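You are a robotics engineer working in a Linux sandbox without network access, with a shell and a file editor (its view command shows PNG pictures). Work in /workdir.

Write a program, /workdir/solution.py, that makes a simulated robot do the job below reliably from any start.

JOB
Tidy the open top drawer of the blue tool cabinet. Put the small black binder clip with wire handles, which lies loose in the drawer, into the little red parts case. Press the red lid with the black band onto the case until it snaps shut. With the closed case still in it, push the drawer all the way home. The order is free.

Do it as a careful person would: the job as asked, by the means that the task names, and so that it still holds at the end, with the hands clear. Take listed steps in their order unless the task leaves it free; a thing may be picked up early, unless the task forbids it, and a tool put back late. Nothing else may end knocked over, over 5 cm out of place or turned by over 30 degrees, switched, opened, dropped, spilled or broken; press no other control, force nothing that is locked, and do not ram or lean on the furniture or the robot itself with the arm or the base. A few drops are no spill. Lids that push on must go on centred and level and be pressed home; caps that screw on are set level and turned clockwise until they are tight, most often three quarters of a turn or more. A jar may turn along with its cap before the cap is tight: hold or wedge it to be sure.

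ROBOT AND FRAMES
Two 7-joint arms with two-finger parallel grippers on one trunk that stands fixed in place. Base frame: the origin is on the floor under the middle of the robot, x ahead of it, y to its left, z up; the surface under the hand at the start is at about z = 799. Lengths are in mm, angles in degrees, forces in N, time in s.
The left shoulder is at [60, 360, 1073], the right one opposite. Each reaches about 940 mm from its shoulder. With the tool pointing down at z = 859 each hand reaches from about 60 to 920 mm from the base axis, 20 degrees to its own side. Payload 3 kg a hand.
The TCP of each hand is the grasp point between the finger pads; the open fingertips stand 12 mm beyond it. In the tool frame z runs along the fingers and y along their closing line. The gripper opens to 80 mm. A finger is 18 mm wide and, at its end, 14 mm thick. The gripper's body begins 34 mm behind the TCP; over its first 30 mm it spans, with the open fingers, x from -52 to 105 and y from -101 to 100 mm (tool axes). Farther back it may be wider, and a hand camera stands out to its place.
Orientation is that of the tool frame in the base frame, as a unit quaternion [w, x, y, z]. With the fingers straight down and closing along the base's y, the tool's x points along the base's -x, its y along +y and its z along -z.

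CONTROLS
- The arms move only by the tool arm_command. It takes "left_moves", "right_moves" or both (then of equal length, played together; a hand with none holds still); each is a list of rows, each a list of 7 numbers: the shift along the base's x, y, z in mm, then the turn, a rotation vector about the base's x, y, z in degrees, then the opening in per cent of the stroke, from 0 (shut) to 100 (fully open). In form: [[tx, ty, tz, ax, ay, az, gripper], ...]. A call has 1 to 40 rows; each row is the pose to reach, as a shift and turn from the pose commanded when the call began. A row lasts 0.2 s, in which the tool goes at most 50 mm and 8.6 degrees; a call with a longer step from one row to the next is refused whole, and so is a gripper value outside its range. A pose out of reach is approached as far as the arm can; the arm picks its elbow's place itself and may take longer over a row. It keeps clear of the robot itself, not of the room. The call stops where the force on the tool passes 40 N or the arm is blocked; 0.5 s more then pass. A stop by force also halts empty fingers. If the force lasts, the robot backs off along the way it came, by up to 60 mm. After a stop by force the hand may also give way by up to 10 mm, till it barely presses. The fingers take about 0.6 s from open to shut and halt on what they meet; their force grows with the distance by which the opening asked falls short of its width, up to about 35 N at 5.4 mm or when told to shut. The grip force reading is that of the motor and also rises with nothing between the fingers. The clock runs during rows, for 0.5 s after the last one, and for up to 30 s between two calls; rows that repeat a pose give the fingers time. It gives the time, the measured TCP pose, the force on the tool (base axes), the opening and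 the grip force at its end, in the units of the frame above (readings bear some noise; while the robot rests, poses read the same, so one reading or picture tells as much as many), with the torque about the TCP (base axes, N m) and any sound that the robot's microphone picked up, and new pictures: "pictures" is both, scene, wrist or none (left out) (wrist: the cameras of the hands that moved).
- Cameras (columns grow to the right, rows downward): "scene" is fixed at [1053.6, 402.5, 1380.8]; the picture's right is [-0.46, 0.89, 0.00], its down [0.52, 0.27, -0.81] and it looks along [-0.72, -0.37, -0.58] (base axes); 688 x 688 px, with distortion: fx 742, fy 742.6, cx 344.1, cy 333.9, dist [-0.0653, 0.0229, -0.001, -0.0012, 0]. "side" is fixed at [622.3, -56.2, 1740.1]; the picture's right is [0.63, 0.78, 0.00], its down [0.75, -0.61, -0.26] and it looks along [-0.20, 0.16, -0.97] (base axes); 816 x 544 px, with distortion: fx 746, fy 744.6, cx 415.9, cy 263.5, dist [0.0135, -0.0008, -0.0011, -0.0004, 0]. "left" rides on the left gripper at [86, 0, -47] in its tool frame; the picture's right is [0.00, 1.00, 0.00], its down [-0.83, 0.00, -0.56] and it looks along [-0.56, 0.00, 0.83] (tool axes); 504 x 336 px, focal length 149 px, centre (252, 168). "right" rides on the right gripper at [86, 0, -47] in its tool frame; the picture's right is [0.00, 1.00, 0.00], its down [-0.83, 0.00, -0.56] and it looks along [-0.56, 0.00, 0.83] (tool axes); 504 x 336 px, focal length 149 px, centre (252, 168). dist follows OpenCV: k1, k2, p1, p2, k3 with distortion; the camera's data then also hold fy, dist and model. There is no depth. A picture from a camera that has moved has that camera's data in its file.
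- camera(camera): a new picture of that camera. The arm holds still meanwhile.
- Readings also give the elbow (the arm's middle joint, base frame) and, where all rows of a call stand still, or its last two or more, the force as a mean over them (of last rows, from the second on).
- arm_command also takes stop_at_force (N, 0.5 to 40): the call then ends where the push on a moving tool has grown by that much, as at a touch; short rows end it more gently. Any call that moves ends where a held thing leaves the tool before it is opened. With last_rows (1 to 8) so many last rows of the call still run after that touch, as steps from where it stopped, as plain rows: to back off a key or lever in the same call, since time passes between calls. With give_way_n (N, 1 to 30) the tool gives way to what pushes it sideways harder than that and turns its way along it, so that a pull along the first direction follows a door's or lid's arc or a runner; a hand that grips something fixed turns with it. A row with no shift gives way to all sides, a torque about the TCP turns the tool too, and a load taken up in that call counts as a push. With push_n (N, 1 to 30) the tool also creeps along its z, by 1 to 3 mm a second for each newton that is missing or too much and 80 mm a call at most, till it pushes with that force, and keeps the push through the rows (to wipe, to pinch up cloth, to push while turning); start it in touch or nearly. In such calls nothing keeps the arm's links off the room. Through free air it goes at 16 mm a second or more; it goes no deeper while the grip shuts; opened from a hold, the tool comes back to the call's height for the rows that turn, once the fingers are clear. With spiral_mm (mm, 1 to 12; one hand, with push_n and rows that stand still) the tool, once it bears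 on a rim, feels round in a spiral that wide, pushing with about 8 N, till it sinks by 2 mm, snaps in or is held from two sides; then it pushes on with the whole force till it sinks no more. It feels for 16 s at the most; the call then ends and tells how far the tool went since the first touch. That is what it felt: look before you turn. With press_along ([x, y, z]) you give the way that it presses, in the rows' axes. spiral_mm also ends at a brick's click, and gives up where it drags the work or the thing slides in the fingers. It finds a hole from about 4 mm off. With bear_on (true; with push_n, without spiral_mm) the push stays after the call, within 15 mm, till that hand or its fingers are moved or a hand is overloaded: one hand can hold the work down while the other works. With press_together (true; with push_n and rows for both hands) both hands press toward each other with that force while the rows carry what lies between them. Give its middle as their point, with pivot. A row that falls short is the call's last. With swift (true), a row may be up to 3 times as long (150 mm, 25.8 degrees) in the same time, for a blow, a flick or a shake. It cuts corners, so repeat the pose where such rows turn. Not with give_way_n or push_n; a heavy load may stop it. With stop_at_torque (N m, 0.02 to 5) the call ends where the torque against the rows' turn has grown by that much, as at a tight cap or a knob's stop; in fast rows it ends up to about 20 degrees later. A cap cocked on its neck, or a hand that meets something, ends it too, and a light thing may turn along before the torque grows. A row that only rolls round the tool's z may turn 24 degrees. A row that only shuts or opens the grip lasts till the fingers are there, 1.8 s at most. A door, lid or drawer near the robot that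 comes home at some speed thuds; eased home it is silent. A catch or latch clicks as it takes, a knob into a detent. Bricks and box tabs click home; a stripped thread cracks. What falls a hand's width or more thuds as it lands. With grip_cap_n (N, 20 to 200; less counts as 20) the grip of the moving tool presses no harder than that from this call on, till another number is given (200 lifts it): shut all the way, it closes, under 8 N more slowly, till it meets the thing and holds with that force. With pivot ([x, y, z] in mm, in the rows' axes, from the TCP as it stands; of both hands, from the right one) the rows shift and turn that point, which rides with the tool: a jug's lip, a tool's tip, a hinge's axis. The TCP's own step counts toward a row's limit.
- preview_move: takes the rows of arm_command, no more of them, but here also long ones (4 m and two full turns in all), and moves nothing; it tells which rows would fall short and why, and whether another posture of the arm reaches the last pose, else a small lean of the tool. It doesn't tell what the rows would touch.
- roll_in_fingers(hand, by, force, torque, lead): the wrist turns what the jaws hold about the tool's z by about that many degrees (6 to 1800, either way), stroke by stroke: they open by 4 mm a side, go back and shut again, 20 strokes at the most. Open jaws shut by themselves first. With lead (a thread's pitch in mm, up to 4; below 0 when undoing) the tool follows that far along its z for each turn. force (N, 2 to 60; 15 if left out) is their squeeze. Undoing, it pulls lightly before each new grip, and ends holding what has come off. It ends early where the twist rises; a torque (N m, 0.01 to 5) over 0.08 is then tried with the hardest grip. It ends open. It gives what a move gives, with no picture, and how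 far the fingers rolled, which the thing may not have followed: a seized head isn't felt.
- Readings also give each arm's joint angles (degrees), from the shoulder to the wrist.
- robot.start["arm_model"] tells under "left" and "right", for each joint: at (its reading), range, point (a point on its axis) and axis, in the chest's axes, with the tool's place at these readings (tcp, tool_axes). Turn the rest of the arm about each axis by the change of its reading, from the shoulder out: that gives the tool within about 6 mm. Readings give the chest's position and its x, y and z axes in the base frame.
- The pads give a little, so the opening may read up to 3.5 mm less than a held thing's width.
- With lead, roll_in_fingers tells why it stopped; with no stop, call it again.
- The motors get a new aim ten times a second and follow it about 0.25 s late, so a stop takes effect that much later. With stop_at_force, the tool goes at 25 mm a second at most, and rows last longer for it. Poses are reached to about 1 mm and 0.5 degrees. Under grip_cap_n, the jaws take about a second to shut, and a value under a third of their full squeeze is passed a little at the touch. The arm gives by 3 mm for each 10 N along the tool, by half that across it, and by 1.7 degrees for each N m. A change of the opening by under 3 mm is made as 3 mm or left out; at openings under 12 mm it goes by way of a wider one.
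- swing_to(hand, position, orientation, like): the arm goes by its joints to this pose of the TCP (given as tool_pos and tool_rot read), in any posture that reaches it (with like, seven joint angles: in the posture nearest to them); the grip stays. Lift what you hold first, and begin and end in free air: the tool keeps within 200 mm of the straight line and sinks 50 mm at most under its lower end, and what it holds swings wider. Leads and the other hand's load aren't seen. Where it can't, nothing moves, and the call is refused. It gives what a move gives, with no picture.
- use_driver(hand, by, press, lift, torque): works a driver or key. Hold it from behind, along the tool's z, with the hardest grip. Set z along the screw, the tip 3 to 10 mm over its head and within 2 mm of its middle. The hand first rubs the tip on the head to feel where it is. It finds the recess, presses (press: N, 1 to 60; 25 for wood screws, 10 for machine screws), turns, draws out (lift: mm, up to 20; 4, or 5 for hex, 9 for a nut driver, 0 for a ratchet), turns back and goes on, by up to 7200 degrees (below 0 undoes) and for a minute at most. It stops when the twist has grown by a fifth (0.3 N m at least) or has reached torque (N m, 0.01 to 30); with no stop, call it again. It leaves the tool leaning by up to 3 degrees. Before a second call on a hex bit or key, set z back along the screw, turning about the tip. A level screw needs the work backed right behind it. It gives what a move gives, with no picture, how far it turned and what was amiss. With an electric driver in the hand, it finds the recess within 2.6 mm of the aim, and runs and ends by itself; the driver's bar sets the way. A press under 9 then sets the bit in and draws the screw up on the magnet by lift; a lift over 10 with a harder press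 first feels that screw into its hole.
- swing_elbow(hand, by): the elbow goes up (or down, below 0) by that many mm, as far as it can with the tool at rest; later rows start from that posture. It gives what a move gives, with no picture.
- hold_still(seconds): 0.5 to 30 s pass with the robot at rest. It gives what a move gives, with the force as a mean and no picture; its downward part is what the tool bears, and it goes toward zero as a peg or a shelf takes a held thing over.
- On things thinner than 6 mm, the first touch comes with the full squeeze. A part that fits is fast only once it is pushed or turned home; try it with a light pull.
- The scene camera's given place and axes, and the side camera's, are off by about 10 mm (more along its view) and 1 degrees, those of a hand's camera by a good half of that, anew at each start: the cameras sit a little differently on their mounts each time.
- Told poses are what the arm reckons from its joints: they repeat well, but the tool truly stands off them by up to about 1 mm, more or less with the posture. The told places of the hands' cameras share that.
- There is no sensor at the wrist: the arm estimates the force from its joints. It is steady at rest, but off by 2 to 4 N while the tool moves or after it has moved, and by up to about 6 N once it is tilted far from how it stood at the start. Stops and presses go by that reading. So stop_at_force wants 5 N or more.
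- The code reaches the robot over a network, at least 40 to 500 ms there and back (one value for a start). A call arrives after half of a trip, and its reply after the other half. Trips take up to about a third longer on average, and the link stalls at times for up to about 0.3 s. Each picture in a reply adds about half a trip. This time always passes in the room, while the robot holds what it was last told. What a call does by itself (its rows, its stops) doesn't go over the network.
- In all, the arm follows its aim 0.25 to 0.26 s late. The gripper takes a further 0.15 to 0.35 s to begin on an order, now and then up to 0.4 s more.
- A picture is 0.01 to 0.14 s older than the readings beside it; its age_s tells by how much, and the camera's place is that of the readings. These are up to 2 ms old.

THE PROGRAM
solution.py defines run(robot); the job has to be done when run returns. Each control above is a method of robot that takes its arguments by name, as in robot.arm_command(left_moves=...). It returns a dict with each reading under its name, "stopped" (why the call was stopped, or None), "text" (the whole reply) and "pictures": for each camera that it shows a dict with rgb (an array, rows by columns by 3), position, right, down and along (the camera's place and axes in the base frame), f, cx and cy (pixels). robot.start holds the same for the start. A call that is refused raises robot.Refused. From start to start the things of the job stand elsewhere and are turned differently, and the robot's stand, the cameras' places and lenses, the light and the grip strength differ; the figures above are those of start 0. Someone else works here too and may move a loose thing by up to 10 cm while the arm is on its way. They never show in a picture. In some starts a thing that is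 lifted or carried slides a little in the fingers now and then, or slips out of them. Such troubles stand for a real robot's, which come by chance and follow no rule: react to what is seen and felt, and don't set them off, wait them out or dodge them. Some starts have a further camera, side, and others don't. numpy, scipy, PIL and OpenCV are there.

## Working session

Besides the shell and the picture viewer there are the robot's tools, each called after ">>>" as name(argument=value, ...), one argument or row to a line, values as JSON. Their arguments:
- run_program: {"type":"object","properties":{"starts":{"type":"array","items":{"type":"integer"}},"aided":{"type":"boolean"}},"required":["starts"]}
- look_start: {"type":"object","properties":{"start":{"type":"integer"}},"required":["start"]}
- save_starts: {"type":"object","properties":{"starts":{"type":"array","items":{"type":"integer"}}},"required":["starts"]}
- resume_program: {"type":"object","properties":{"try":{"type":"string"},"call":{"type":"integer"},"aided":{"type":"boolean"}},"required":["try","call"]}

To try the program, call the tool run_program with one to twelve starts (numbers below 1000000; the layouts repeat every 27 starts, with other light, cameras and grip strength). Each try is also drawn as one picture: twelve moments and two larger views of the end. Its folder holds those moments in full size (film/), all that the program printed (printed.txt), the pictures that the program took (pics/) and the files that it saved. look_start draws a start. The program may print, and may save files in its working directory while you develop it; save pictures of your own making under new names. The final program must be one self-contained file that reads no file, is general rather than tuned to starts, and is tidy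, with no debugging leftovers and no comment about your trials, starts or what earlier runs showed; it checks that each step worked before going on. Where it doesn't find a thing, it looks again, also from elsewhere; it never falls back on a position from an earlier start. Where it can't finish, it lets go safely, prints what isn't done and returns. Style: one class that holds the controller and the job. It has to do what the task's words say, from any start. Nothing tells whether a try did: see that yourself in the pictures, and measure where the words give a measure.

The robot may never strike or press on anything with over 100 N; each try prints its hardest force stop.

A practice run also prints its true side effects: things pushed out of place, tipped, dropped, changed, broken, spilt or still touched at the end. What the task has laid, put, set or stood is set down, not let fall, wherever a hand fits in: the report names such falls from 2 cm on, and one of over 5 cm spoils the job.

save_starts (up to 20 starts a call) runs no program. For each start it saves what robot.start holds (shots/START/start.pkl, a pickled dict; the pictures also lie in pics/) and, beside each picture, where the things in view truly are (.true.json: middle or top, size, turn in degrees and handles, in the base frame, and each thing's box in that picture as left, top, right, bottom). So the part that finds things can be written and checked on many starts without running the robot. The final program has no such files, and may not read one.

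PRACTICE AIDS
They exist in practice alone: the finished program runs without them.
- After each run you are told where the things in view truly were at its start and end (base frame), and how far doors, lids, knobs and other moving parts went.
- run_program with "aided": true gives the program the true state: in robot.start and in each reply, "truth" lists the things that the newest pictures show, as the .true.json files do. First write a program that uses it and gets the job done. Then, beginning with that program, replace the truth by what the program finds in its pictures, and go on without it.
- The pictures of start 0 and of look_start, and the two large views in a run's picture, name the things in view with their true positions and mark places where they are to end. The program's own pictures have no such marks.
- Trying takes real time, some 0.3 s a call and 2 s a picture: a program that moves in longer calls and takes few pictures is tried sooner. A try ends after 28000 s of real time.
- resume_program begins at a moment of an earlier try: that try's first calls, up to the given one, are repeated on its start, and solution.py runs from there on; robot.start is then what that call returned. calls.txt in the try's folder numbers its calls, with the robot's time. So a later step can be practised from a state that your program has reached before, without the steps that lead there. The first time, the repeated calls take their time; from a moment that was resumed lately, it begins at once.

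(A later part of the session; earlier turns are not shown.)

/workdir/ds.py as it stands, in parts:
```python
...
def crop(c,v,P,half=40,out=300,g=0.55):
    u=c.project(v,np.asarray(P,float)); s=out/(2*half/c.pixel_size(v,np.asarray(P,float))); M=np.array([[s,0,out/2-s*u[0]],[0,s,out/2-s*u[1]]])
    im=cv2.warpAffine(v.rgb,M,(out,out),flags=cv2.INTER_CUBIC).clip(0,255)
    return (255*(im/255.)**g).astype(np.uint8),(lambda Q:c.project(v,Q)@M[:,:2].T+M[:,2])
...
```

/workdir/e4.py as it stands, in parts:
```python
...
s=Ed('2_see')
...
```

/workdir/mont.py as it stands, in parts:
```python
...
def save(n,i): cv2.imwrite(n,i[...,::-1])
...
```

>>> run_program(
  starts=[2717,2718,2719,2720,2721,2722,2723,2724,2725,2726,5401,5404],
  aided=false,
)

```text
start 2717: the program ran to its end; ended at 345 s after 161 calls; force stops 0; side effects: none; picture: runs/054_start2717/film.png
truly, at the start (base frame, mm): binder clip middle [566.0, 33.0, 807.0], turned 157.0 degrees; red fuse case middle [688.0, -101.0, 819.0], turned 28.0 degrees; top tool cabinet drawer middle [602.0, 35.0, 841.0], slid to 330.0 (shut 0.0, open 375.0); lab oven heat dial middle [629.0, -218.0, 1032.0], turned to -0.0 degrees (shut 0.0, open 270.0); fuse case lid middle [516.0, -92.0, 806.0], turned 45.0 degrees; lab oven door middle [752.0, -120.0, 1315.0], turned to 0.0 degrees (shut 0.0, open 110.0)
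truly, at the end (base frame, mm): red fuse case middle [927.0, -335.0, 819.0], turned 18.0 degrees; top tool cabinet drawer middle [835.0, -199.0, 841.0], slid to -0.0 (shut 0.0, open 375.0); lab oven heat dial middle [629.0, -218.0, 1032.0], turned to -0.0 degrees (shut 0.0, open 270.0); second tool cabinet drawer middle [835.0, -199.0, 694.0], slid to 0.0 (shut 0.0, open 375.0); fuse case lid middle [927.0, -335.0, 846.0], turned 19.0 degrees; lab oven door middle [752.0, -120.0, 1315.0], turned to 0.0 degrees (shut 0.0, open 110.0); third tool cabinet drawer middle [835.0, -199.0, 547.0], slid to 0.0 (shut 0.0, open 375.0)
truly, parts that move: top tool cabinet drawer slides from 0 (shut) to 375 (open) mm: 330 at the start, -0 to 369.9 on the way, -0 at the end; lab oven heat dial turns from 0 (shut) to 270 (open) degrees: -0 at the start, -0 to -0 on the way, -0 at the end; lab oven door turns from 0 (shut) to 110 (open) degrees: 0 at the start, 0 to 0 on the way, 0 at the end; second tool cabinet drawer slides from 0 (shut) to 375 (open) mm: 0 at the start, 0 to 0 on the way, 0 at the end; third tool cabinet drawer slides from 0 (shut) to 375 (open) mm: 0 at the start, 0 to 0 on the way, 0 at the end
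Setback: what the left hand held has slipped out
The job is done.

start 2718: the program ran to its end; ended at 270 s after 125 calls; force stops 0; side effects: none; picture: runs/054_start2718/film.png
truly, at the start (base frame, mm): binder clip middle [515.0, -78.0, 807.0], turned -172.0 degrees; red fuse case middle [465.0, 130.0, 819.0], turned -31.0 degrees; top tool cabinet drawer middle [401.0, -50.0, 841.0], slid to 330.0 (shut 0.0, open 375.0); lab oven heat dial middle [599.0, -210.0, 1032.0], turned to 0.0 degrees (shut 0.0, open 270.0); lab oven door middle [616.0, -53.0, 1315.0], turned to 0.0 degrees (shut 0.0, open 110.0); fuse case lid middle [430.0, -200.0, 806.0], turned 90.0 degrees
truly, at the end (base frame, mm): binder clip middle [817.0, 122.0, 811.0], turned -122.0 degrees; red fuse case middle [805.0, 128.0, 819.0], turned -31.0 degrees; top tool cabinet drawer middle [731.0, -50.0, 841.0], slid to 0.0 (shut 0.0, open 375.0); fuse case lid middle [805.0, 128.0, 846.0], turned 148.0 degrees; lab oven heat dial middle [599.0, -210.0, 1032.0], turned to 0.0 degrees (shut 0.0, open 270.0); second tool cabinet drawer middle [731.0, -50.0, 694.0], slid to 0.0 (shut 0.0, open 375.0); lab oven door middle [616.0, -53.0, 1315.0], turned to 0.0 degrees (shut 0.0, open 110.0)
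truly, parts that move: top tool cabinet drawer slides from 0 (shut) to 375 (open) mm: 330 at the start, 0 to 330.1 on the way, 0 at the end; lab oven heat dial turns from 0 (shut) to 270 (open) degrees: 0 at the start, 0 to 0 on the way, 0 at the end; lab oven door turns from 0 (shut) to 110 (open) degrees: 0 at the start, 0 to 0 on the way, 0 at the end; second tool cabinet drawer slides from 0 (shut) to 375 (open) mm: 0 at the start, 0 to 0 on the way, 0 at the end; third tool cabinet drawer slides from 0 (shut) to 375 (open) mm: 0 at the start, 0 to 0 on the way, 0 at the end
The job is done.

start 2719: the program ran to its end; ended at 278 s after 139 calls; force stops 0; side effects: none; picture: runs/054_start2719/film.png
truly, at the start (base frame, mm): binder clip middle [472.0, 9.0, 807.0], turned 131.0 degrees; red fuse case middle [697.0, -8.0, 819.0], turned 122.0 degrees; top tool cabinet drawer middle [566.0, -1.0, 841.0], slid to 330.0 (shut 0.0, open 375.0); lab oven heat dial middle [593.0, -254.0, 1032.0], turned to -0.0 degrees (shut 0.0, open 270.0); lab oven door middle [716.0, -155.0, 1315.0], turned to 0.0 degrees (shut 0.0, open 110.0); fuse case lid middle [481.0, -127.0, 806.0], turned 45.0 degrees
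truly, at the end (base frame, mm): red fuse case middle [941.0, -253.0, 819.0], turned 122.0 degrees; top tool cabinet drawer middle [800.0, -234.0, 841.0], slid to -0.0 (shut 0.0, open 375.0); lab oven heat dial middle [593.0, -254.0, 1032.0], turned to -0.0 degrees (shut 0.0, open 270.0); second tool cabinet drawer middle [800.0, -234.0, 694.0], slid to 0.0 (shut 0.0, open 375.0); fuse case lid middle [941.0, -253.0, 846.0], turned 122.0 degrees; lab oven door middle [716.0, -155.0, 1315.0], turned to 0.0 degrees (shut 0.0, open 110.0); third tool cabinet drawer middle [800.0, -234.0, 547.0], slid to 0.0 (shut 0.0, open 375.0)
truly, parts that move: top tool cabinet drawer slides from 0 (shut) to 375 (open) mm: 330 at the start, 0 to 330 on the way, -0 at the end; lab oven heat dial turns from 0 (shut) to 270 (open) degrees: -0 at the start, -0 to -0 on the way, -0 at the end; lab oven door turns from 0 (shut) to 110 (open) degrees: 0 at the start, 0 to 0 on the way, 0 at the end; second tool cabinet drawer slides from 0 (shut) to 375 (open) mm: 0 at the start, 0 to 0 on the way, 0 at the end; third tool cabinet drawer slides from 0 (shut) to 375 (open) mm: 0 at the start, 0 to 0 on the way, 0 at the end
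Setback: what the left hand held has slipped out
The job is done.

start 2720: the program ran to its end; ended at 350 s after 162 calls; force stops 0; side effects: none; picture: runs/054_start2720/film.png
truly, at the start (base frame, mm): binder clip middle [416.0, 79.0, 807.0], turned 80.0 degrees; red fuse case middle [425.0, 233.0, 819.0], turned -137.0 degrees; top tool cabinet drawer middle [451.0, 0.0, 841.0], slid to 330.0 (shut 0.0, open 375.0); lab oven heat dial middle [649.0, -160.0, 1032.0], turned to -0.0 degrees (shut 0.0, open 270.0); lab oven door middle [666.0, -3.0, 1315.0], turned to 0.0 degrees (shut 0.0, open 110.0); fuse case lid middle [480.0, -150.0, 806.0], turned 90.0 degrees
truly, at the end (base frame, mm): red fuse case middle [763.0, 233.0, 819.0], turned -154.0 degrees; top tool cabinet drawer middle [781.0, 0.0, 841.0], slid to -0.0 (shut 0.0, open 375.0); lab oven heat dial middle [649.0, -160.0, 1032.0], turned to -0.0 degrees (shut 0.0, open 270.0); second tool cabinet drawer middle [781.0, 0.0, 694.0], slid to 0.0 (shut 0.0, open 375.0); fuse case lid middle [763.0, 233.0, 846.0], turned -154.0 degrees; lab oven door middle [666.0, -3.0, 1315.0], turned to 0.0 degrees (shut 0.0, open 110.0); third tool cabinet drawer middle [781.0, 0.0, 547.0], slid to 0.0 (shut 0.0, open 375.0)
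truly, parts that move: top tool cabinet drawer slides from 0 (shut) to 375 (open) mm: 330 at the start, -0 to 330 on the way, -0 at the end; lab oven heat dial turns from 0 (shut) to 270 (open) degrees: -0 at the start, -0 to -0 on the way, -0 at the end; lab oven door turns from 0 (shut) to 110 (open) degrees: 0 at the start, 0 to 0 on the way, 0 at the end; second tool cabinet drawer slides from 0 (shut) to 375 (open) mm: 0 at the start, 0 to 0 on the way, 0 at the end; third tool cabinet drawer slides from 0 (shut) to 375 (open) mm: 0 at the start, 0 to 0 on the way, 0 at the end
Setback: what the left hand held has slipped out
Setback: what the left hand held has slipped out
The job is done.

start 2721: the program ran to its end; ended at 345 s after 159 calls; force stops 0; side effects: none; picture: runs/054_start2721/film.png
truly, at the start (base frame, mm): binder clip middle [457.0, 100.0, 807.0], turned -176.0 degrees; red fuse case middle [501.0, -149.0, 819.0], turned 92.0 degrees; top tool cabinet drawer middle [531.0, 105.0, 841.0], slid to 330.0 (shut 0.0, open 375.0); lab oven heat dial middle [558.0, -148.0, 1032.0], turned to -0.0 degrees (shut 0.0, open 270.0); lab oven door middle [681.0, -49.0, 1315.0], turned to 0.0 degrees (shut 0.0, open 110.0); fuse case lid middle [445.0, -21.0, 806.0], turned 45.0 degrees
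truly, at the end (base frame, mm): red fuse case middle [744.0, -392.0, 819.0], turned 92.0 degrees; top tool cabinet drawer middle [764.0, -128.0, 841.0], slid to -0.0 (shut 0.0, open 375.0); lab oven heat dial middle [558.0, -148.0, 1032.0], turned to -0.0 degrees (shut 0.0, open 270.0); second tool cabinet drawer middle [764.0, -128.0, 694.0], slid to 0.0 (shut 0.0, open 375.0); lab oven door middle [681.0, -49.0, 1315.0], turned to 0.0 degrees (shut 0.0, open 110.0); third tool cabinet drawer middle [764.0, -128.0, 547.0], slid to 0.0 (shut 0.0, open 375.0)
truly, parts that move: top tool cabinet drawer slides from 0 (shut) to 375 (open) mm: 330 at the start, -0 to 370.3 on the way, -0 at the end; lab oven heat dial turns from 0 (shut) to 270 (open) degrees: -0 at the start, -0 to -0 on the way, -0 at the end; lab oven door turns from 0 (shut) to 110 (open) degrees: 0 at the start, 0 to 0 on the way, 0 at the end; second tool cabinet drawer slides from 0 (shut) to 375 (open) mm: 0 at the start, 0 to 0 on the way, 0 at the end; third tool cabinet drawer slides from 0 (shut) to 375 (open) mm: 0 at the start, 0 to 0 on the way, 0 at the end
Setback: what the right hand held has slipped out
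The job is done.

start 2722: the program ran to its end; ended at 268 s after 142 calls; force stops 0; side effects: none; picture: runs/054_start2722/film.png
truly, at the start (base frame, mm): binder clip middle [522.0, 177.0, 807.0], turned 157.0 degrees; red fuse case middle [608.0, 145.0, 819.0], turned -63.0 degrees; top tool cabinet drawer middle [451.0, 0.0, 841.0], slid to 330.0 (shut 0.0, open 375.0); lab oven heat dial middle [649.0, -160.0, 1032.0], turned to 0.0 degrees (shut 0.0, open 270.0); lab oven door middle [666.0, -3.0, 1315.0], turned to 0.0 degrees (shut 0.0, open 110.0); fuse case lid middle [480.0, -150.0, 806.0], turned 90.0 degrees
truly, at the end (base frame, mm): red fuse case middle [948.0, 145.0, 819.0], turned -52.0 degrees; top tool cabinet drawer middle [781.0, 0.0, 841.0], slid to 0.0 (shut 0.0, open 375.0); lab oven heat dial middle [649.0, -160.0, 1032.0], turned to 0.0 degrees (shut 0.0, open 270.0); second tool cabinet drawer middle [781.0, 0.0, 694.0], slid to 0.0 (shut 0.0, open 375.0); lab oven door middle [666.0, -3.0, 1315.0], turned to 0.0 degrees (shut 0.0, open 110.0); fuse case lid middle [948.0, 145.0, 846.0], turned 128.0 degrees; third tool cabinet drawer middle [781.0, 0.0, 547.0], slid to 0.0 (shut 0.0, open 375.0)
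truly, parts that move: top tool cabinet drawer slides from 0 (shut) to 375 (open) mm: 330 at the start, 0 to 369.2 on the way, 0 at the end; lab oven heat dial turns from 0 (shut) to 270 (open) degrees: 0 at the start, 0 to 0 on the way, 0 at the end; lab oven door turns from 0 (shut) to 110 (open) degrees: 0 at the start, 0 to 0 on the way, 0 at the end; second tool cabinet drawer slides from 0 (shut) to 375 (open) mm: 0 at the start, 0 to 0 on the way, 0 at the end; third tool cabinet drawer slides from 0 (shut) to 375 (open) mm: 0 at the start, 0 to 0 on the way, 0 at the end
The job is done.

start 2723: the program ran to its end; ended at 279 s after 152 calls; force stops 0; side effects: none; picture: runs/054_start2723/film.png
truly, at the start (base frame, mm): binder clip middle [364.0, 29.0, 807.0], turned -165.0 degrees; red fuse case middle [578.0, 169.0, 819.0], turned 63.0 degrees; top tool cabinet drawer middle [401.0, 50.0, 841.0], slid to 330.0 (shut 0.0, open 375.0); lab oven heat dial middle [599.0, -110.0, 1032.0], turned to -0.0 degrees (shut 0.0, open 270.0); lab oven door middle [616.0, 47.0, 1315.0], turned to 0.0 degrees (shut 0.0, open 110.0); fuse case lid middle [430.0, -100.0, 806.0], turned 90.0 degrees
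truly, at the end (base frame, mm): top tool cabinet drawer middle [731.0, 50.0, 841.0], slid to 0.0 (shut 0.0, open 375.0); lab oven heat dial middle [599.0, -110.0, 1032.0], turned to -0.0 degrees (shut 0.0, open 270.0); second tool cabinet drawer middle [731.0, 50.0, 694.0], slid to 0.0 (shut 0.0, open 375.0); lab oven door middle [616.0, 47.0, 1315.0], turned to 0.0 degrees (shut 0.0, open 110.0); third tool cabinet drawer middle [731.0, 50.0, 547.0], slid to 0.0 (shut 0.0, open 375.0); fuse case lid middle [894.0, 169.0, 846.0], turned 53.0 degrees
truly, parts that move: top tool cabinet drawer slides from 0 (shut) to 375 (open) mm: 330 at the start, 0 to 370.3 on the way, 0 at the end; lab oven heat dial turns from 0 (shut) to 270 (open) degrees: -0 at the start, -0 to -0 on the way, -0 at the end; lab oven door turns from 0 (shut) to 110 (open) degrees: 0 at the start, 0 to 0 on the way, 0 at the end; second tool cabinet drawer slides from 0 (shut) to 375 (open) mm: 0 at the start, 0 to 0 on the way, 0 at the end; third tool cabinet drawer slides from 0 (shut) to 375 (open) mm: 0 at the start, 0 to 0 on the way, 0 at the end
The job is done.

start 2724: the program ran to its end; ended at 236 s after 121 calls; force stops 0; side effects: none; picture: runs/054_start2724/film.png
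truly, at the start (base frame, mm): binder clip middle [664.0, 317.0, 807.0], turned -53.0 degrees; red fuse case middle [571.0, 45.0, 819.0], turned 142.0 degrees; top tool cabinet drawer middle [531.0, 105.0, 841.0], slid to 330.0 (shut 0.0, open 375.0); lab oven heat dial middle [558.0, -148.0, 1032.0], turned to -0.0 degrees (shut 0.0, open 270.0); lab oven door middle [681.0, -49.0, 1315.0], turned to 0.0 degrees (shut 0.0, open 110.0); fuse case lid middle [445.0, -21.0, 806.0], turned 45.0 degrees
truly, at the end (base frame, mm): red fuse case middle [809.0, -191.0, 819.0], turned 142.0 degrees; top tool cabinet drawer middle [764.0, -128.0, 841.0], slid to 0.0 (shut 0.0, open 375.0); lab oven heat dial middle [558.0, -148.0, 1032.0], turned to -0.0 degrees (shut 0.0, open 270.0); fuse case lid middle [809.0, -191.0, 846.0], turned 142.0 degrees; second tool cabinet drawer middle [764.0, -128.0, 694.0], slid to 0.0 (shut 0.0, open 375.0); lab oven door middle [681.0, -49.0, 1315.0], turned to 0.0 degrees (shut 0.0, open 110.0); third tool cabinet drawer middle [764.0, -128.0, 547.0], slid to 0.0 (shut 0.0, open 375.0)
truly, parts that move: top tool cabinet drawer slides from 0 (shut) to 375 (open) mm: 330 at the start, 0 to 330 on the way, 0 at the end; lab oven heat dial turns from 0 (shut) to 270 (open) degrees: -0 at the start, -0 to -0 on the way, -0 at the end; lab oven door turns from 0 (shut) to 110 (open) degrees: 0 at the start, 0 to 0 on the way, 0 at the end; second tool cabinet drawer slides from 0 (shut) to 375 (open) mm: 0 at the start, 0 to 0 on the way, 0 at the end; third tool cabinet drawer slides from 0 (shut) to 375 (open) mm: 0 at the start, 0 to 0 on the way, 0 at the end
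The job is done.

start 2725: the program ran to its end; ended at 389 s after 215 calls; force stops 0; side effects: none; picture: runs/054_start2725/film.png
truly, at the start (base frame, mm): binder clip middle [609.0, 89.0, 807.0], turned -28.0 degrees; red fuse case middle [562.0, -155.0, 819.0], turned 80.0 degrees; top tool cabinet drawer middle [451.0, 0.0, 841.0], slid to 330.0 (shut 0.0, open 375.0); lab oven heat dial middle [649.0, -160.0, 1032.0], turned to 0.0 degrees (shut 0.0, open 270.0); lab oven door middle [666.0, -3.0, 1315.0], turned to 0.0 degrees (shut 0.0, open 110.0); fuse case lid middle [480.0, -150.0, 806.0], turned 90.0 degrees
truly, at the end (base frame, mm): red fuse case middle [893.0, -156.0, 819.0], turned 79.0 degrees; top tool cabinet drawer middle [781.0, 0.0, 841.0], slid to -0.0 (shut 0.0, open 375.0); lab oven heat dial middle [649.0, -160.0, 1032.0], turned to 0.0 degrees (shut 0.0, open 270.0); second tool cabinet drawer middle [781.0, 0.0, 694.0], slid to 0.0 (shut 0.0, open 375.0); fuse case lid middle [893.0, -156.0, 846.0], turned -101.0 degrees; lab oven door middle [666.0, -3.0, 1315.0], turned to 0.0 degrees (shut 0.0, open 110.0); third tool cabinet drawer middle [781.0, 0.0, 547.0], slid to 0.0 (shut 0.0, open 375.0)
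truly, parts that move: top tool cabinet drawer slides from 0 (shut) to 375 (open) mm: 330 at the start, 0 to 370.8 on the way, -0 at the end; lab oven heat dial turns from 0 (shut) to 270 (open) degrees: 0 at the start, 0 to 0 on the way, 0 at the end; lab oven door turns from 0 (shut) to 110 (open) degrees: 0 at the start, 0 to 0 on the way, 0 at the end; second tool cabinet drawer slides from 0 (shut) to 375 (open) mm: 0 at the start, 0 to 0 on the way, 0 at the end; third tool cabinet drawer slides from 0 (shut) to 375 (open) mm: 0 at the start, 0 to 0 on the way, 0 at the end
Setback: the case is no longer where it was
Setback: the clip is no longer where it was
The job is done.

start 2726: the program ran to its end; ended at 244 s after 123 calls; force stops 0; side effects: none; picture: runs/054_start2726/film.png
truly, at the start (base frame, mm): binder clip middle [435.0, 208.0, 807.0], turned 91.0 degrees; red fuse case middle [413.0, -10.0, 819.0], turned 41.0 degrees; top tool cabinet drawer middle [401.0, -50.0, 841.0], slid to 330.0 (shut 0.0, open 375.0); lab oven heat dial middle [599.0, -210.0, 1032.0], turned to -0.0 degrees (shut 0.0, open 270.0); lab oven door middle [616.0, -53.0, 1315.0], turned to 0.0 degrees (shut 0.0, open 110.0); fuse case lid middle [430.0, -200.0, 806.0], turned 90.0 degrees
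truly, at the end (base frame, mm): binder clip middle [739.0, -14.0, 811.0], turned 131.0 degrees; red fuse case middle [743.0, -10.0, 819.0], turned 41.0 degrees; top tool cabinet drawer middle [731.0, -50.0, 841.0], slid to -0.0 (shut 0.0, open 375.0); fuse case lid middle [743.0, -10.0, 846.0], turned 41.0 degrees; lab oven heat dial middle [599.0, -210.0, 1032.0], turned to -0.0 degrees (shut 0.0, open 270.0); second tool cabinet drawer middle [731.0, -50.0, 694.0], slid to 0.0 (shut 0.0, open 375.0); lab oven door middle [616.0, -53.0, 1315.0], turned to 0.0 degrees (shut 0.0, open 110.0); third tool cabinet drawer middle [731.0, -50.0, 547.0], slid to 0.0 (shut 0.0, open 375.0)
truly, parts that move: top tool cabinet drawer slides from 0 (shut) to 375 (open) mm: 330 at the start, 0 to 330 on the way, -0 at the end; lab oven heat dial turns from 0 (shut) to 270 (open) degrees: -0 at the start, -0 to -0 on the way, -0 at the end; lab oven door turns from 0 (shut) to 110 (open) degrees: 0 at the start, 0 to 0 on the way, 0 at the end; second tool cabinet drawer slides from 0 (shut) to 375 (open) mm: 0 at the start, 0 to 0 on the way, 0 at the end; third tool cabinet drawer slides from 0 (shut) to 375 (open) mm: 0 at the start, 0 to 0 on the way, 0 at the end
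The job is done.

start 5401: the program ran to its end; ended at 369 s after 204 calls; force stops 0; side effects: none; picture: runs/054_start5401/film.png
truly, at the start (base frame, mm): binder clip middle [626.0, 161.0, 807.0], turned 132.0 degrees; red fuse case middle [537.0, -120.0, 819.0], turned -138.0 degrees; top tool cabinet drawer middle [531.0, 35.0, 841.0], slid to 330.0 (shut 0.0, open 375.0); lab oven heat dial middle [558.0, -218.0, 1032.0], turned to -0.0 degrees (shut 0.0, open 270.0); lab oven door middle [681.0, -120.0, 1315.0], turned to 0.0 degrees (shut 0.0, open 110.0); fuse case lid middle [445.0, -92.0, 806.0], turned 45.0 degrees
truly, at the end (base frame, mm): red fuse case middle [765.0, -347.0, 819.0], turned -119.0 degrees; top tool cabinet drawer middle [764.0, -199.0, 841.0], slid to 0.0 (shut 0.0, open 375.0); lab oven heat dial middle [558.0, -218.0, 1032.0], turned to -0.0 degrees (shut 0.0, open 270.0); second tool cabinet drawer middle [764.0, -199.0, 694.0], slid to 0.0 (shut 0.0, open 375.0); fuse case lid middle [765.0, -347.0, 846.0], turned -118.0 degrees; lab oven door middle [681.0, -120.0, 1315.0], turned to 0.0 degrees (shut 0.0, open 110.0); third tool cabinet drawer middle [764.0, -199.0, 547.0], slid to 0.0 (shut 0.0, open 375.0)
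truly, parts that move: top tool cabinet drawer slides from 0 (shut) to 375 (open) mm: 330 at the start, -0 to 330 on the way, 0 at the end; lab oven heat dial turns from 0 (shut) to 270 (open) degrees: -0 at the start, -0 to -0 on the way, -0 at the end; lab oven door turns from 0 (shut) to 110 (open) degrees: 0 at the start, 0 to 0 on the way, 0 at the end; second tool cabinet drawer slides from 0 (shut) to 375 (open) mm: 0 at the start, 0 to 0 on the way, 0 at the end; third tool cabinet drawer slides from 0 (shut) to 375 (open) mm: 0 at the start, 0 to 0 on the way, 0 at the end
Setback: the case is no longer where it was
The job is done.

start 5404: the program ran to its end; ended at 241 s after 134 calls; force stops 0; side effects: none; picture: runs/054_start5404/film.png
truly, at the start (base frame, mm): binder clip middle [367.0, 166.0, 807.0], turned 21.0 degrees; red fuse case middle [536.0, -74.0, 819.0], turned -10.0 degrees; top tool cabinet drawer middle [401.0, 50.0, 841.0], slid to 330.0 (shut 0.0, open 375.0); lab oven heat dial middle [599.0, -110.0, 1032.0], turned to -0.0 degrees (shut 0.0, open 270.0); lab oven door middle [616.0, 47.0, 1315.0], turned to 0.0 degrees (shut 0.0, open 110.0); fuse case lid middle [430.0, -100.0, 806.0], turned 90.0 degrees
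truly, at the end (base frame, mm): red fuse case middle [872.0, -74.0, 819.0], turned -10.0 degrees; top tool cabinet drawer middle [731.0, 50.0, 841.0], slid to 0.0 (shut 0.0, open 375.0); lab oven heat dial middle [599.0, -110.0, 1032.0], turned to -0.0 degrees (shut 0.0, open 270.0); second tool cabinet drawer middle [731.0, 50.0, 694.0], slid to 0.0 (shut 0.0, open 375.0); fuse case lid middle [872.0, -74.0, 846.0], turned -9.0 degrees; lab oven door middle [616.0, 47.0, 1315.0], turned to 0.0 degrees (shut 0.0, open 110.0); third tool cabinet drawer middle [731.0, 50.0, 547.0], slid to 0.0 (shut 0.0, open 375.0)
truly, parts that move: top tool cabinet drawer slides from 0 (shut) to 375 (open) mm: 330 at the start, 0 to 369.8 on the way, 0 at the end; lab oven heat dial turns from 0 (shut) to 270 (open) degrees: -0 at the start, -0 to -0 on the way, -0 at the end; lab oven door turns from 0 (shut) to 110 (open) degrees: 0 at the start, 0 to 0 on the way, 0 at the end; second tool cabinet drawer slides from 0 (shut) to 375 (open) mm: 0 at the start, 0 to 0 on the way, 0 at the end; third tool cabinet drawer slides from 0 (shut) to 375 (open) mm: 0 at the start, 0 to 0 on the way, 0 at the end
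The job is done.
```

```bash
cd /workdir; cmp solution.py final_052.py && echo "solution = final_052"; ls runs/054_start2717 runs/054_start2717/film; ls runs/054_start2717/pics | tail -30; head -5 runs/054_start2717/calls.txt | cut -c1-300; grep -n camera runs/054_start2717/calls.txt | cut -c1-160 | tail -30
```

```text
solution = final_052
runs/054_start2717:
calls.txt
film
film.png
pics
printed.txt
solution.py

runs/054_start2717/film:
00_0s.png
01_19s.png
02_42s.png
03_75s.png
04_102s.png
05_123s.png
06_149s.png
07_170s.png
08_217s.png
09_275s.png
10_310s.png
11_345s.png
141_left.json
141_left.png
143_left.json
143_left.png
145_left.json
145_left.png
151_scene.json
151_scene.png
152_left.json
152_left.png
153_side.json
153_side.png
155_left.json
155_left.png
157_left.json
157_left.png
159_left.json
159_left.png
165_left.json
165_left.png
179_left.json
179_left.png
181_left.json
181_left.png
185_scene.json
185_scene.png
186_left.json
186_left.png
187_side.json
187_side.png
1 5.2 s arm_command
2 10.5 s arm_command
3 10.9 s camera
4 11.5 s camera
5 12.1 s camera
64:64 149.9 s camera
65:65 150.5 s camera
67:67 155.8 s camera
69:69 161.1 s camera
71:71 163.5 s camera
80:80 179.4 s camera
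81:81 180.0 s camera
82:82 180.6 s camera
84:84 185.1 s camera
86:86 190.5 s camera
92:92 207.4 s camera
97:97 225.1 s camera
99:99 227.4 s camera
104:104 239.0 s camera
111:111 254.8 s camera
113:113 260.8 s camera
115:115 266.0 s camera
117:117 268.0 s camera
122:122 276.8 s camera
123:123 277.4 s camera
124:124 278.0 s camera
126:126 280.4 s camera
128:128 282.6 s camera
130:130 284.7 s camera
135:135 294.1 s camera
148:148 316.7 s camera
150:150 318.7 s camera
153:153 326.3 s camera
154:154 326.9 s camera
155:155 327.5 s camera
```

View /workdir/runs/054_start2720/film.png

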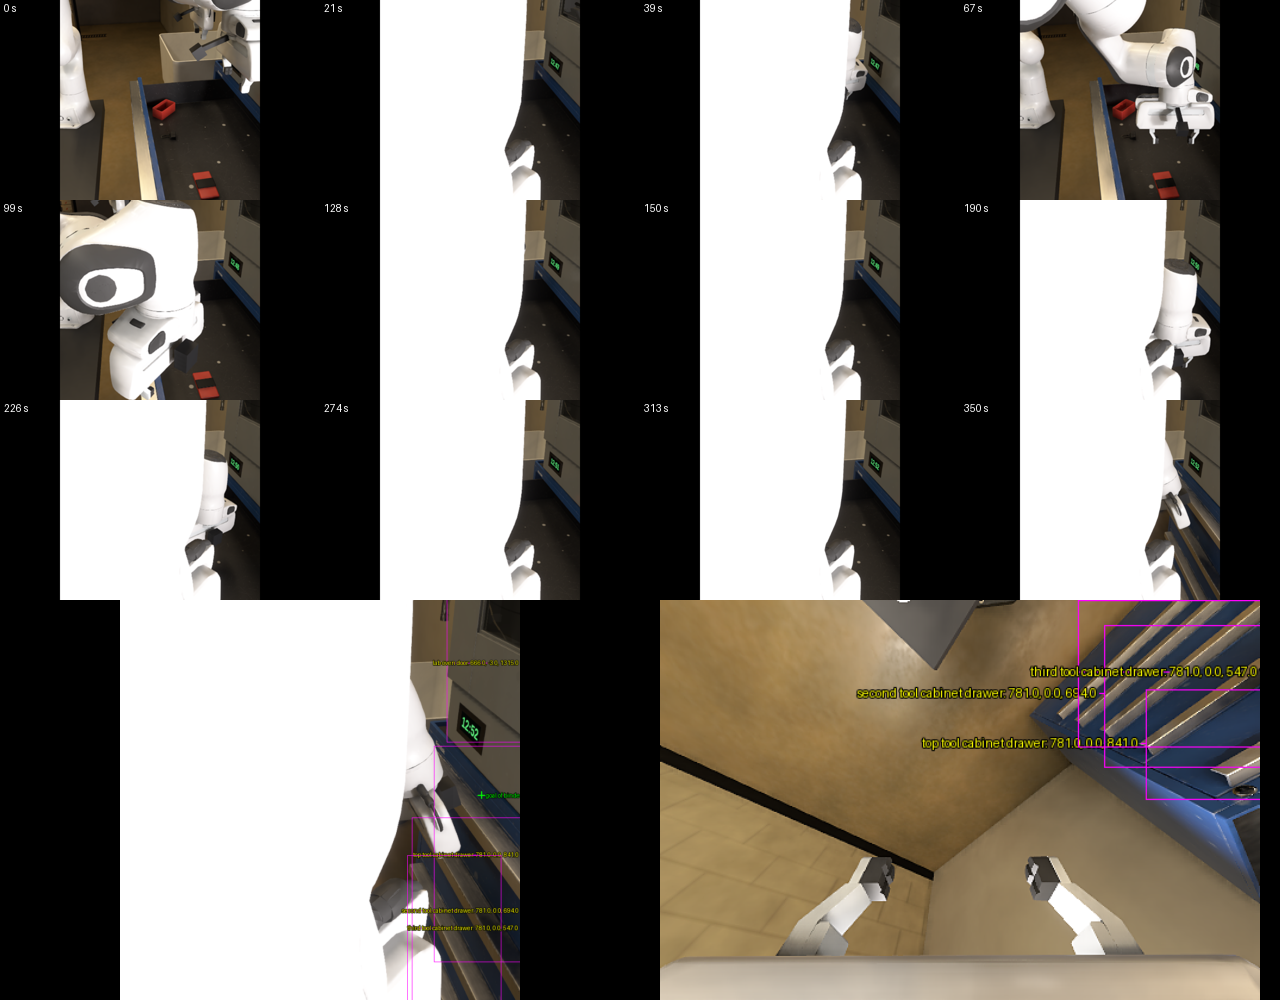

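```bash
cd /workdir; cat > t83.py <<'E'
import sys,glob,os,json,numpy as np,cv2
from PIL import Image,ImageDraw
runs=sorted(glob.glob('runs/%s_start*'%sys.argv[1]))
N=12;S=128
for part in range(0,len(runs),6):
    rs=runs[part:part+6]
    im=Image.new('RGB',(N*S,len(rs)*(S+14)))
    d=ImageDraw.Draw(im)
    for r,run in enumerate(rs):
        ps=[p for p in sorted(glob.glob(run+'/pics/*.png')) if p.endswith(('left.png','right.png'))]
        tiles=[]
        for p in ps[::-1]:
            a=np.array(Image.open(p).convert('RGB')).astype(float)
            m=((a[...,0]>1.9*a[...,1]+10)&(a[...,0]>1.9*a[...,2]+10)).astype(np.uint8)
            m=cv2.morphologyEx(m,cv2.MORPH_CLOSE,np.ones((31,31)))
            n,l,st,c=cv2.connectedComponentsWithStats(m)
            if n<2: continue
            k=1+st[1:,4].argmax()
            if st[k,4]<900: continue
            h=int(max(st[k,2],st[k,3])*0.62)+6;x,y=st[k,0]+st[k,2]//2,st[k,1]+st[k,3]//2
            t=Image.open(p).convert('RGB').crop((x-h,y-h,x+h,y+h)).resize((S,S),Image.LANCZOS)
            tiles.append((os.path.basename(p)[:-4],t))
            if len(tiles)==N: break
        for c,(n,t) in enumerate(tiles[::-1]):
            im.paste(t,(c*S,r*(S+14)+14)); d.text((c*S,r*(S+14)+1),run.split('start')[1]+' '+n,fill='yellow')
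    im.save('viz/case_%s_%d.png'%(sys.argv[1],part//6))
E
python3 t83.py 054; ls viz/case_054*
```

```text
viz/case_054_0.png
viz/case_054_1.png
```

View /workdir/viz/case_054_0.png

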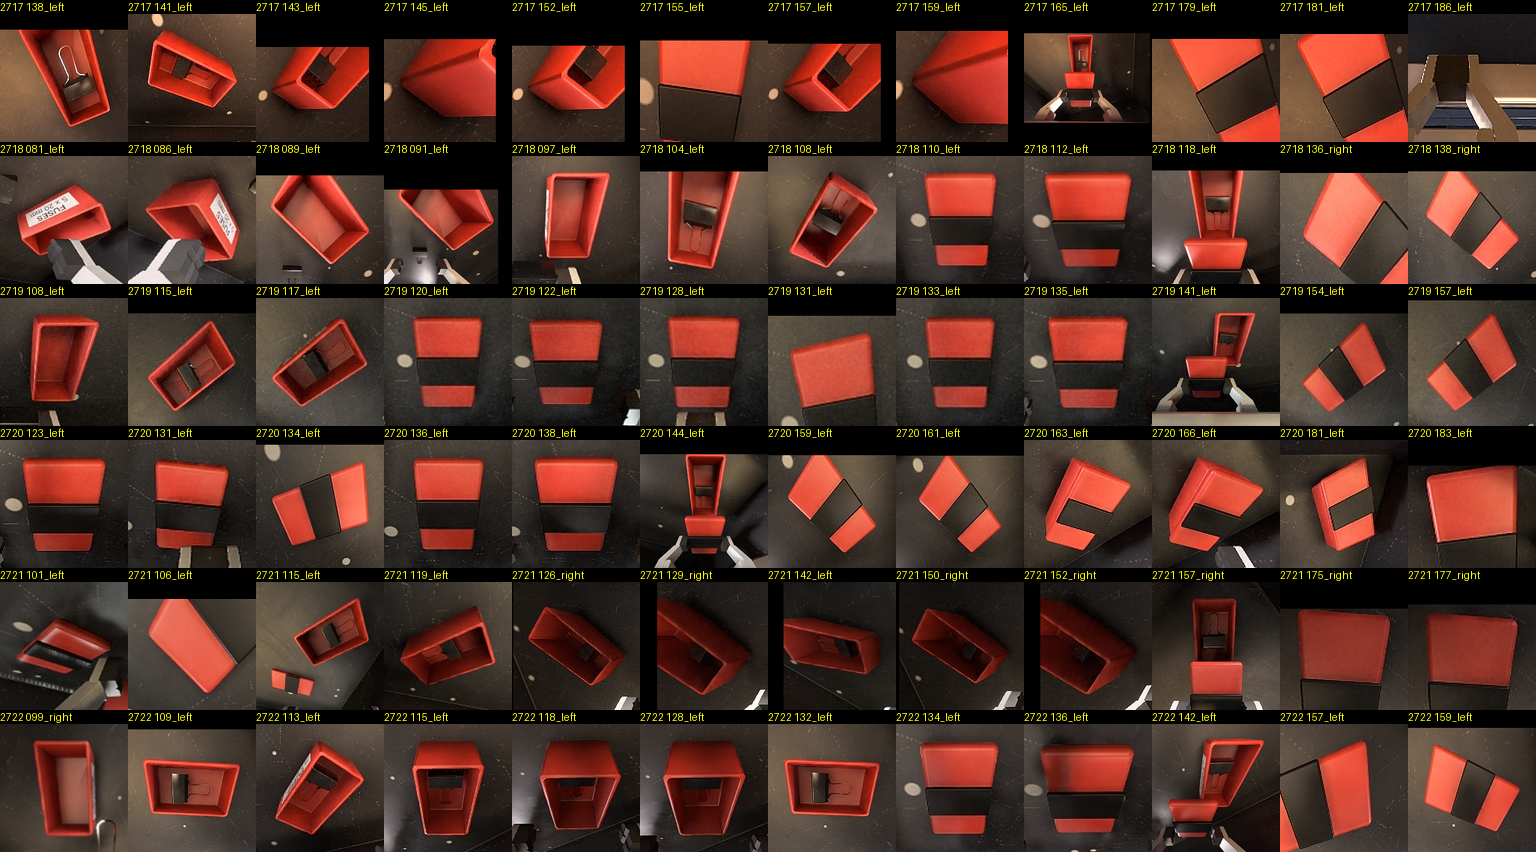

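View /workdir/viz/case_054_1.png

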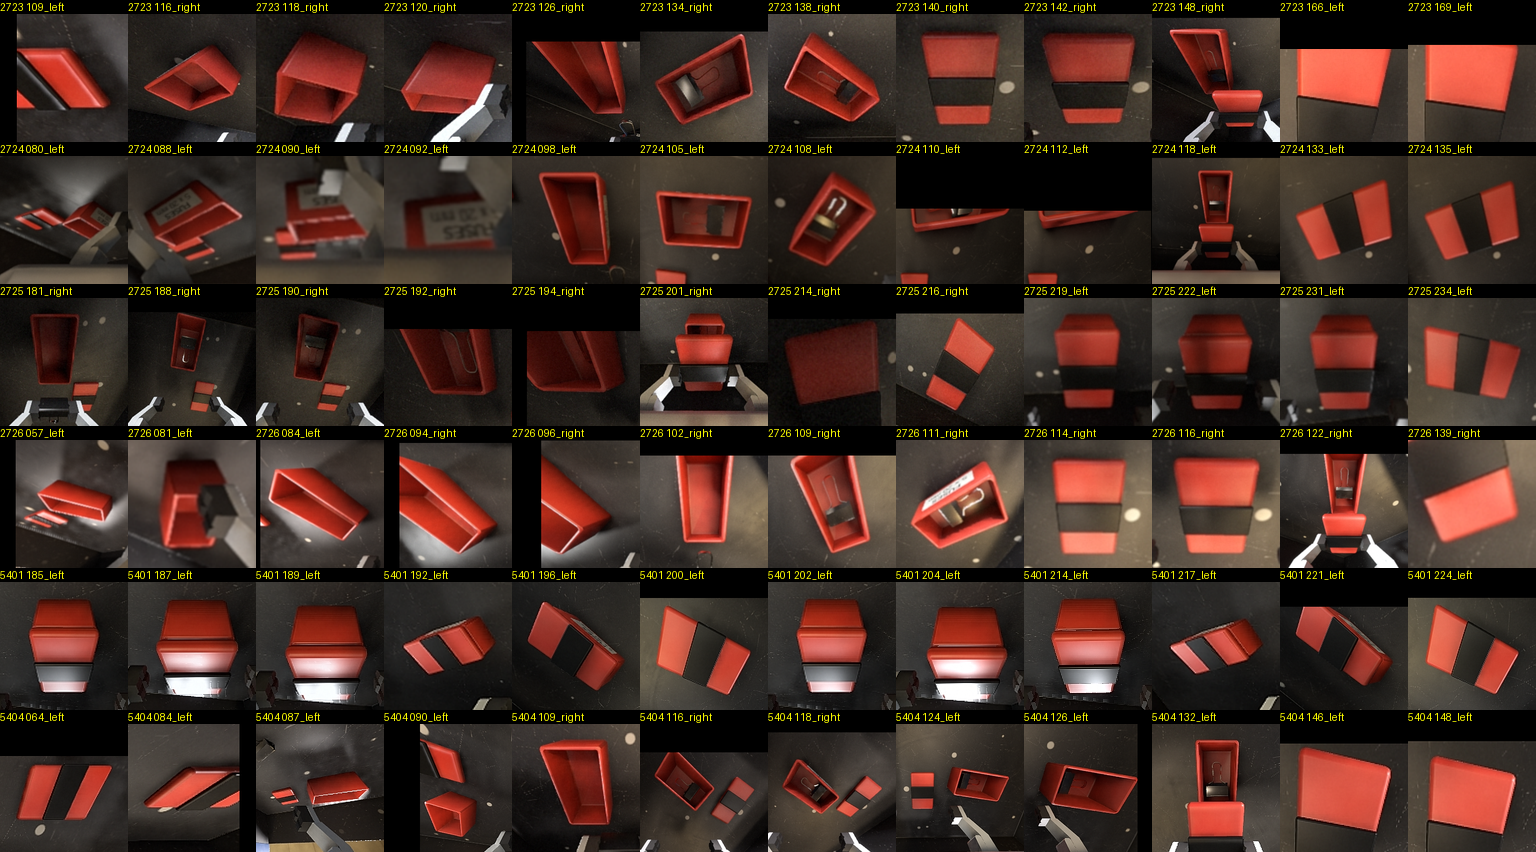

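```bash
cd /workdir; cat > t84.py <<'E'
import sys,glob,os
from PIL import Image,ImageDraw
run,a,b=sys.argv[1],int(sys.argv[2]),int(sys.argv[3])
ps=[p for p in sorted(glob.glob('runs/%s/pics/*.png'%run)) if p.endswith(('left.png','right.png')) and a<=int(os.path.basename(p)[:3])<=b]
W,H=302,202
im=Image.new('RGB',(5*W,((len(ps)+4)//5)*H)); d=ImageDraw.Draw(im)
for i,p in enumerate(ps):
    im.paste(Image.open(p).convert('RGB').resize((W,H),Image.LANCZOS),(i%5*W,i//5*H)); d.text((i%5*W+2,i//5*H+2),os.path.basename(p),fill='yellow')
im.save('viz/seq_%s.png'%run); print(len(ps))
E
python3 t84.py 054_start5401 125 184; python3 t84.py 054_start2720 80 146
```

```text
10
16
```

View /workdir/viz/seq_054_start5401.png

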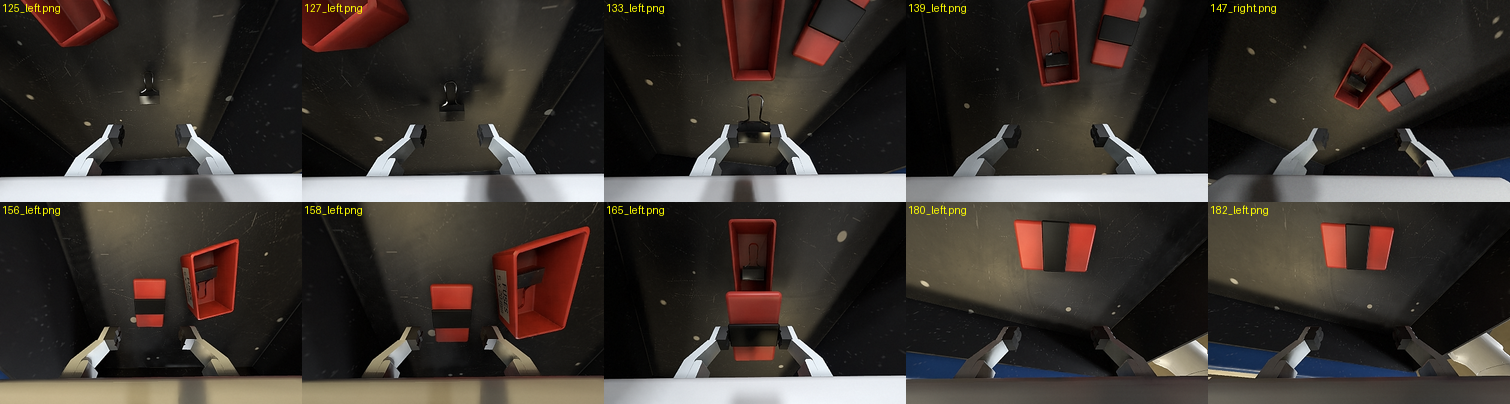

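View /workdir/viz/seq_054_start2720.png

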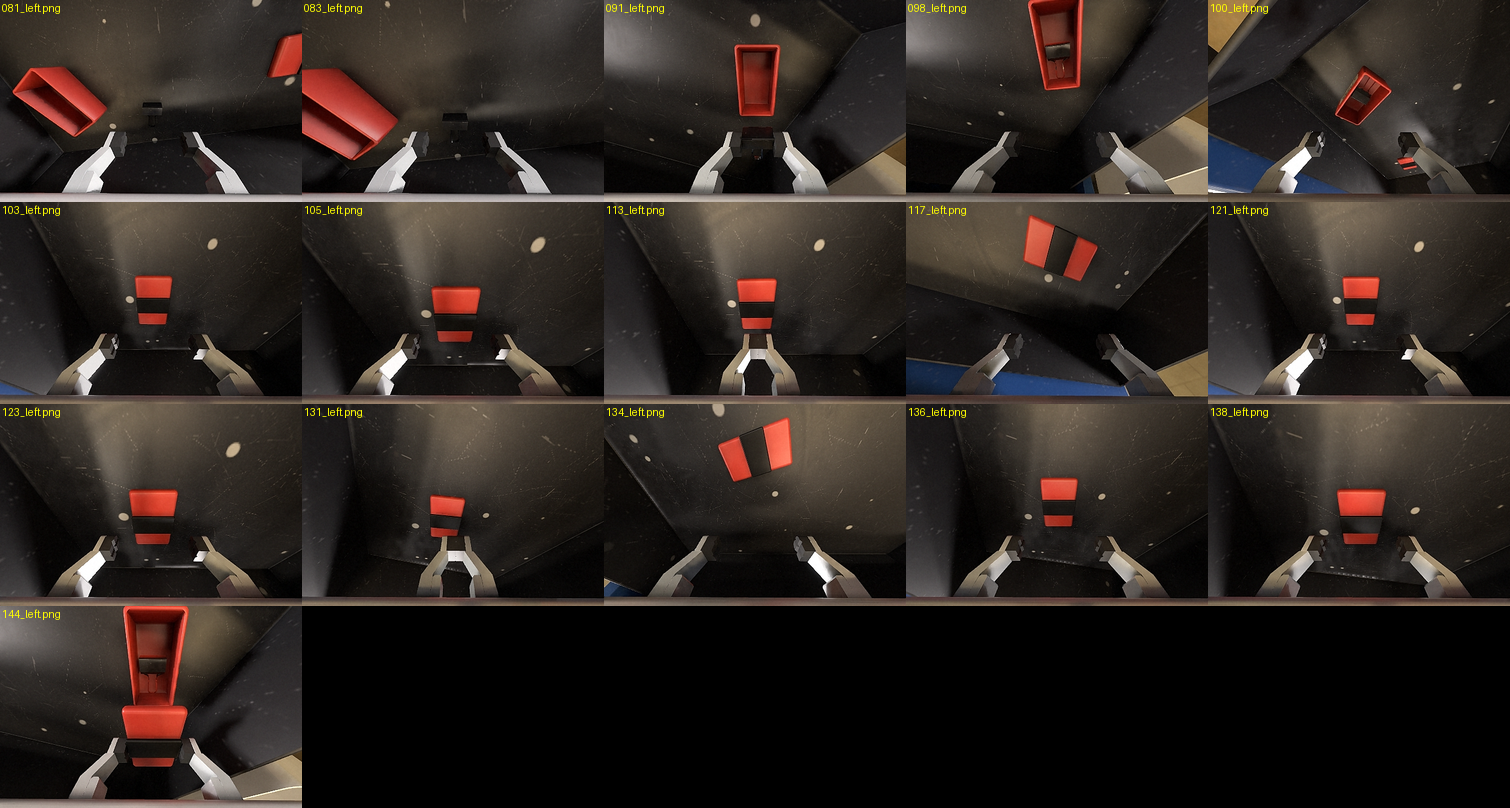

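```bash
cd /workdir; python3 -c "print([(s,s%27) for s in (5403,5410,5412,81000,243002,405005,567006,729007,891008,108013,270015,432016)])"
```

```text
[(5403, 3), (5410, 10), (5412, 12), (81000, 0), (243002, 2), (405005, 5), (567006, 6), (729007, 7), (891008, 8), (108013, 13), (270015, 15), (432016, 16)]
```

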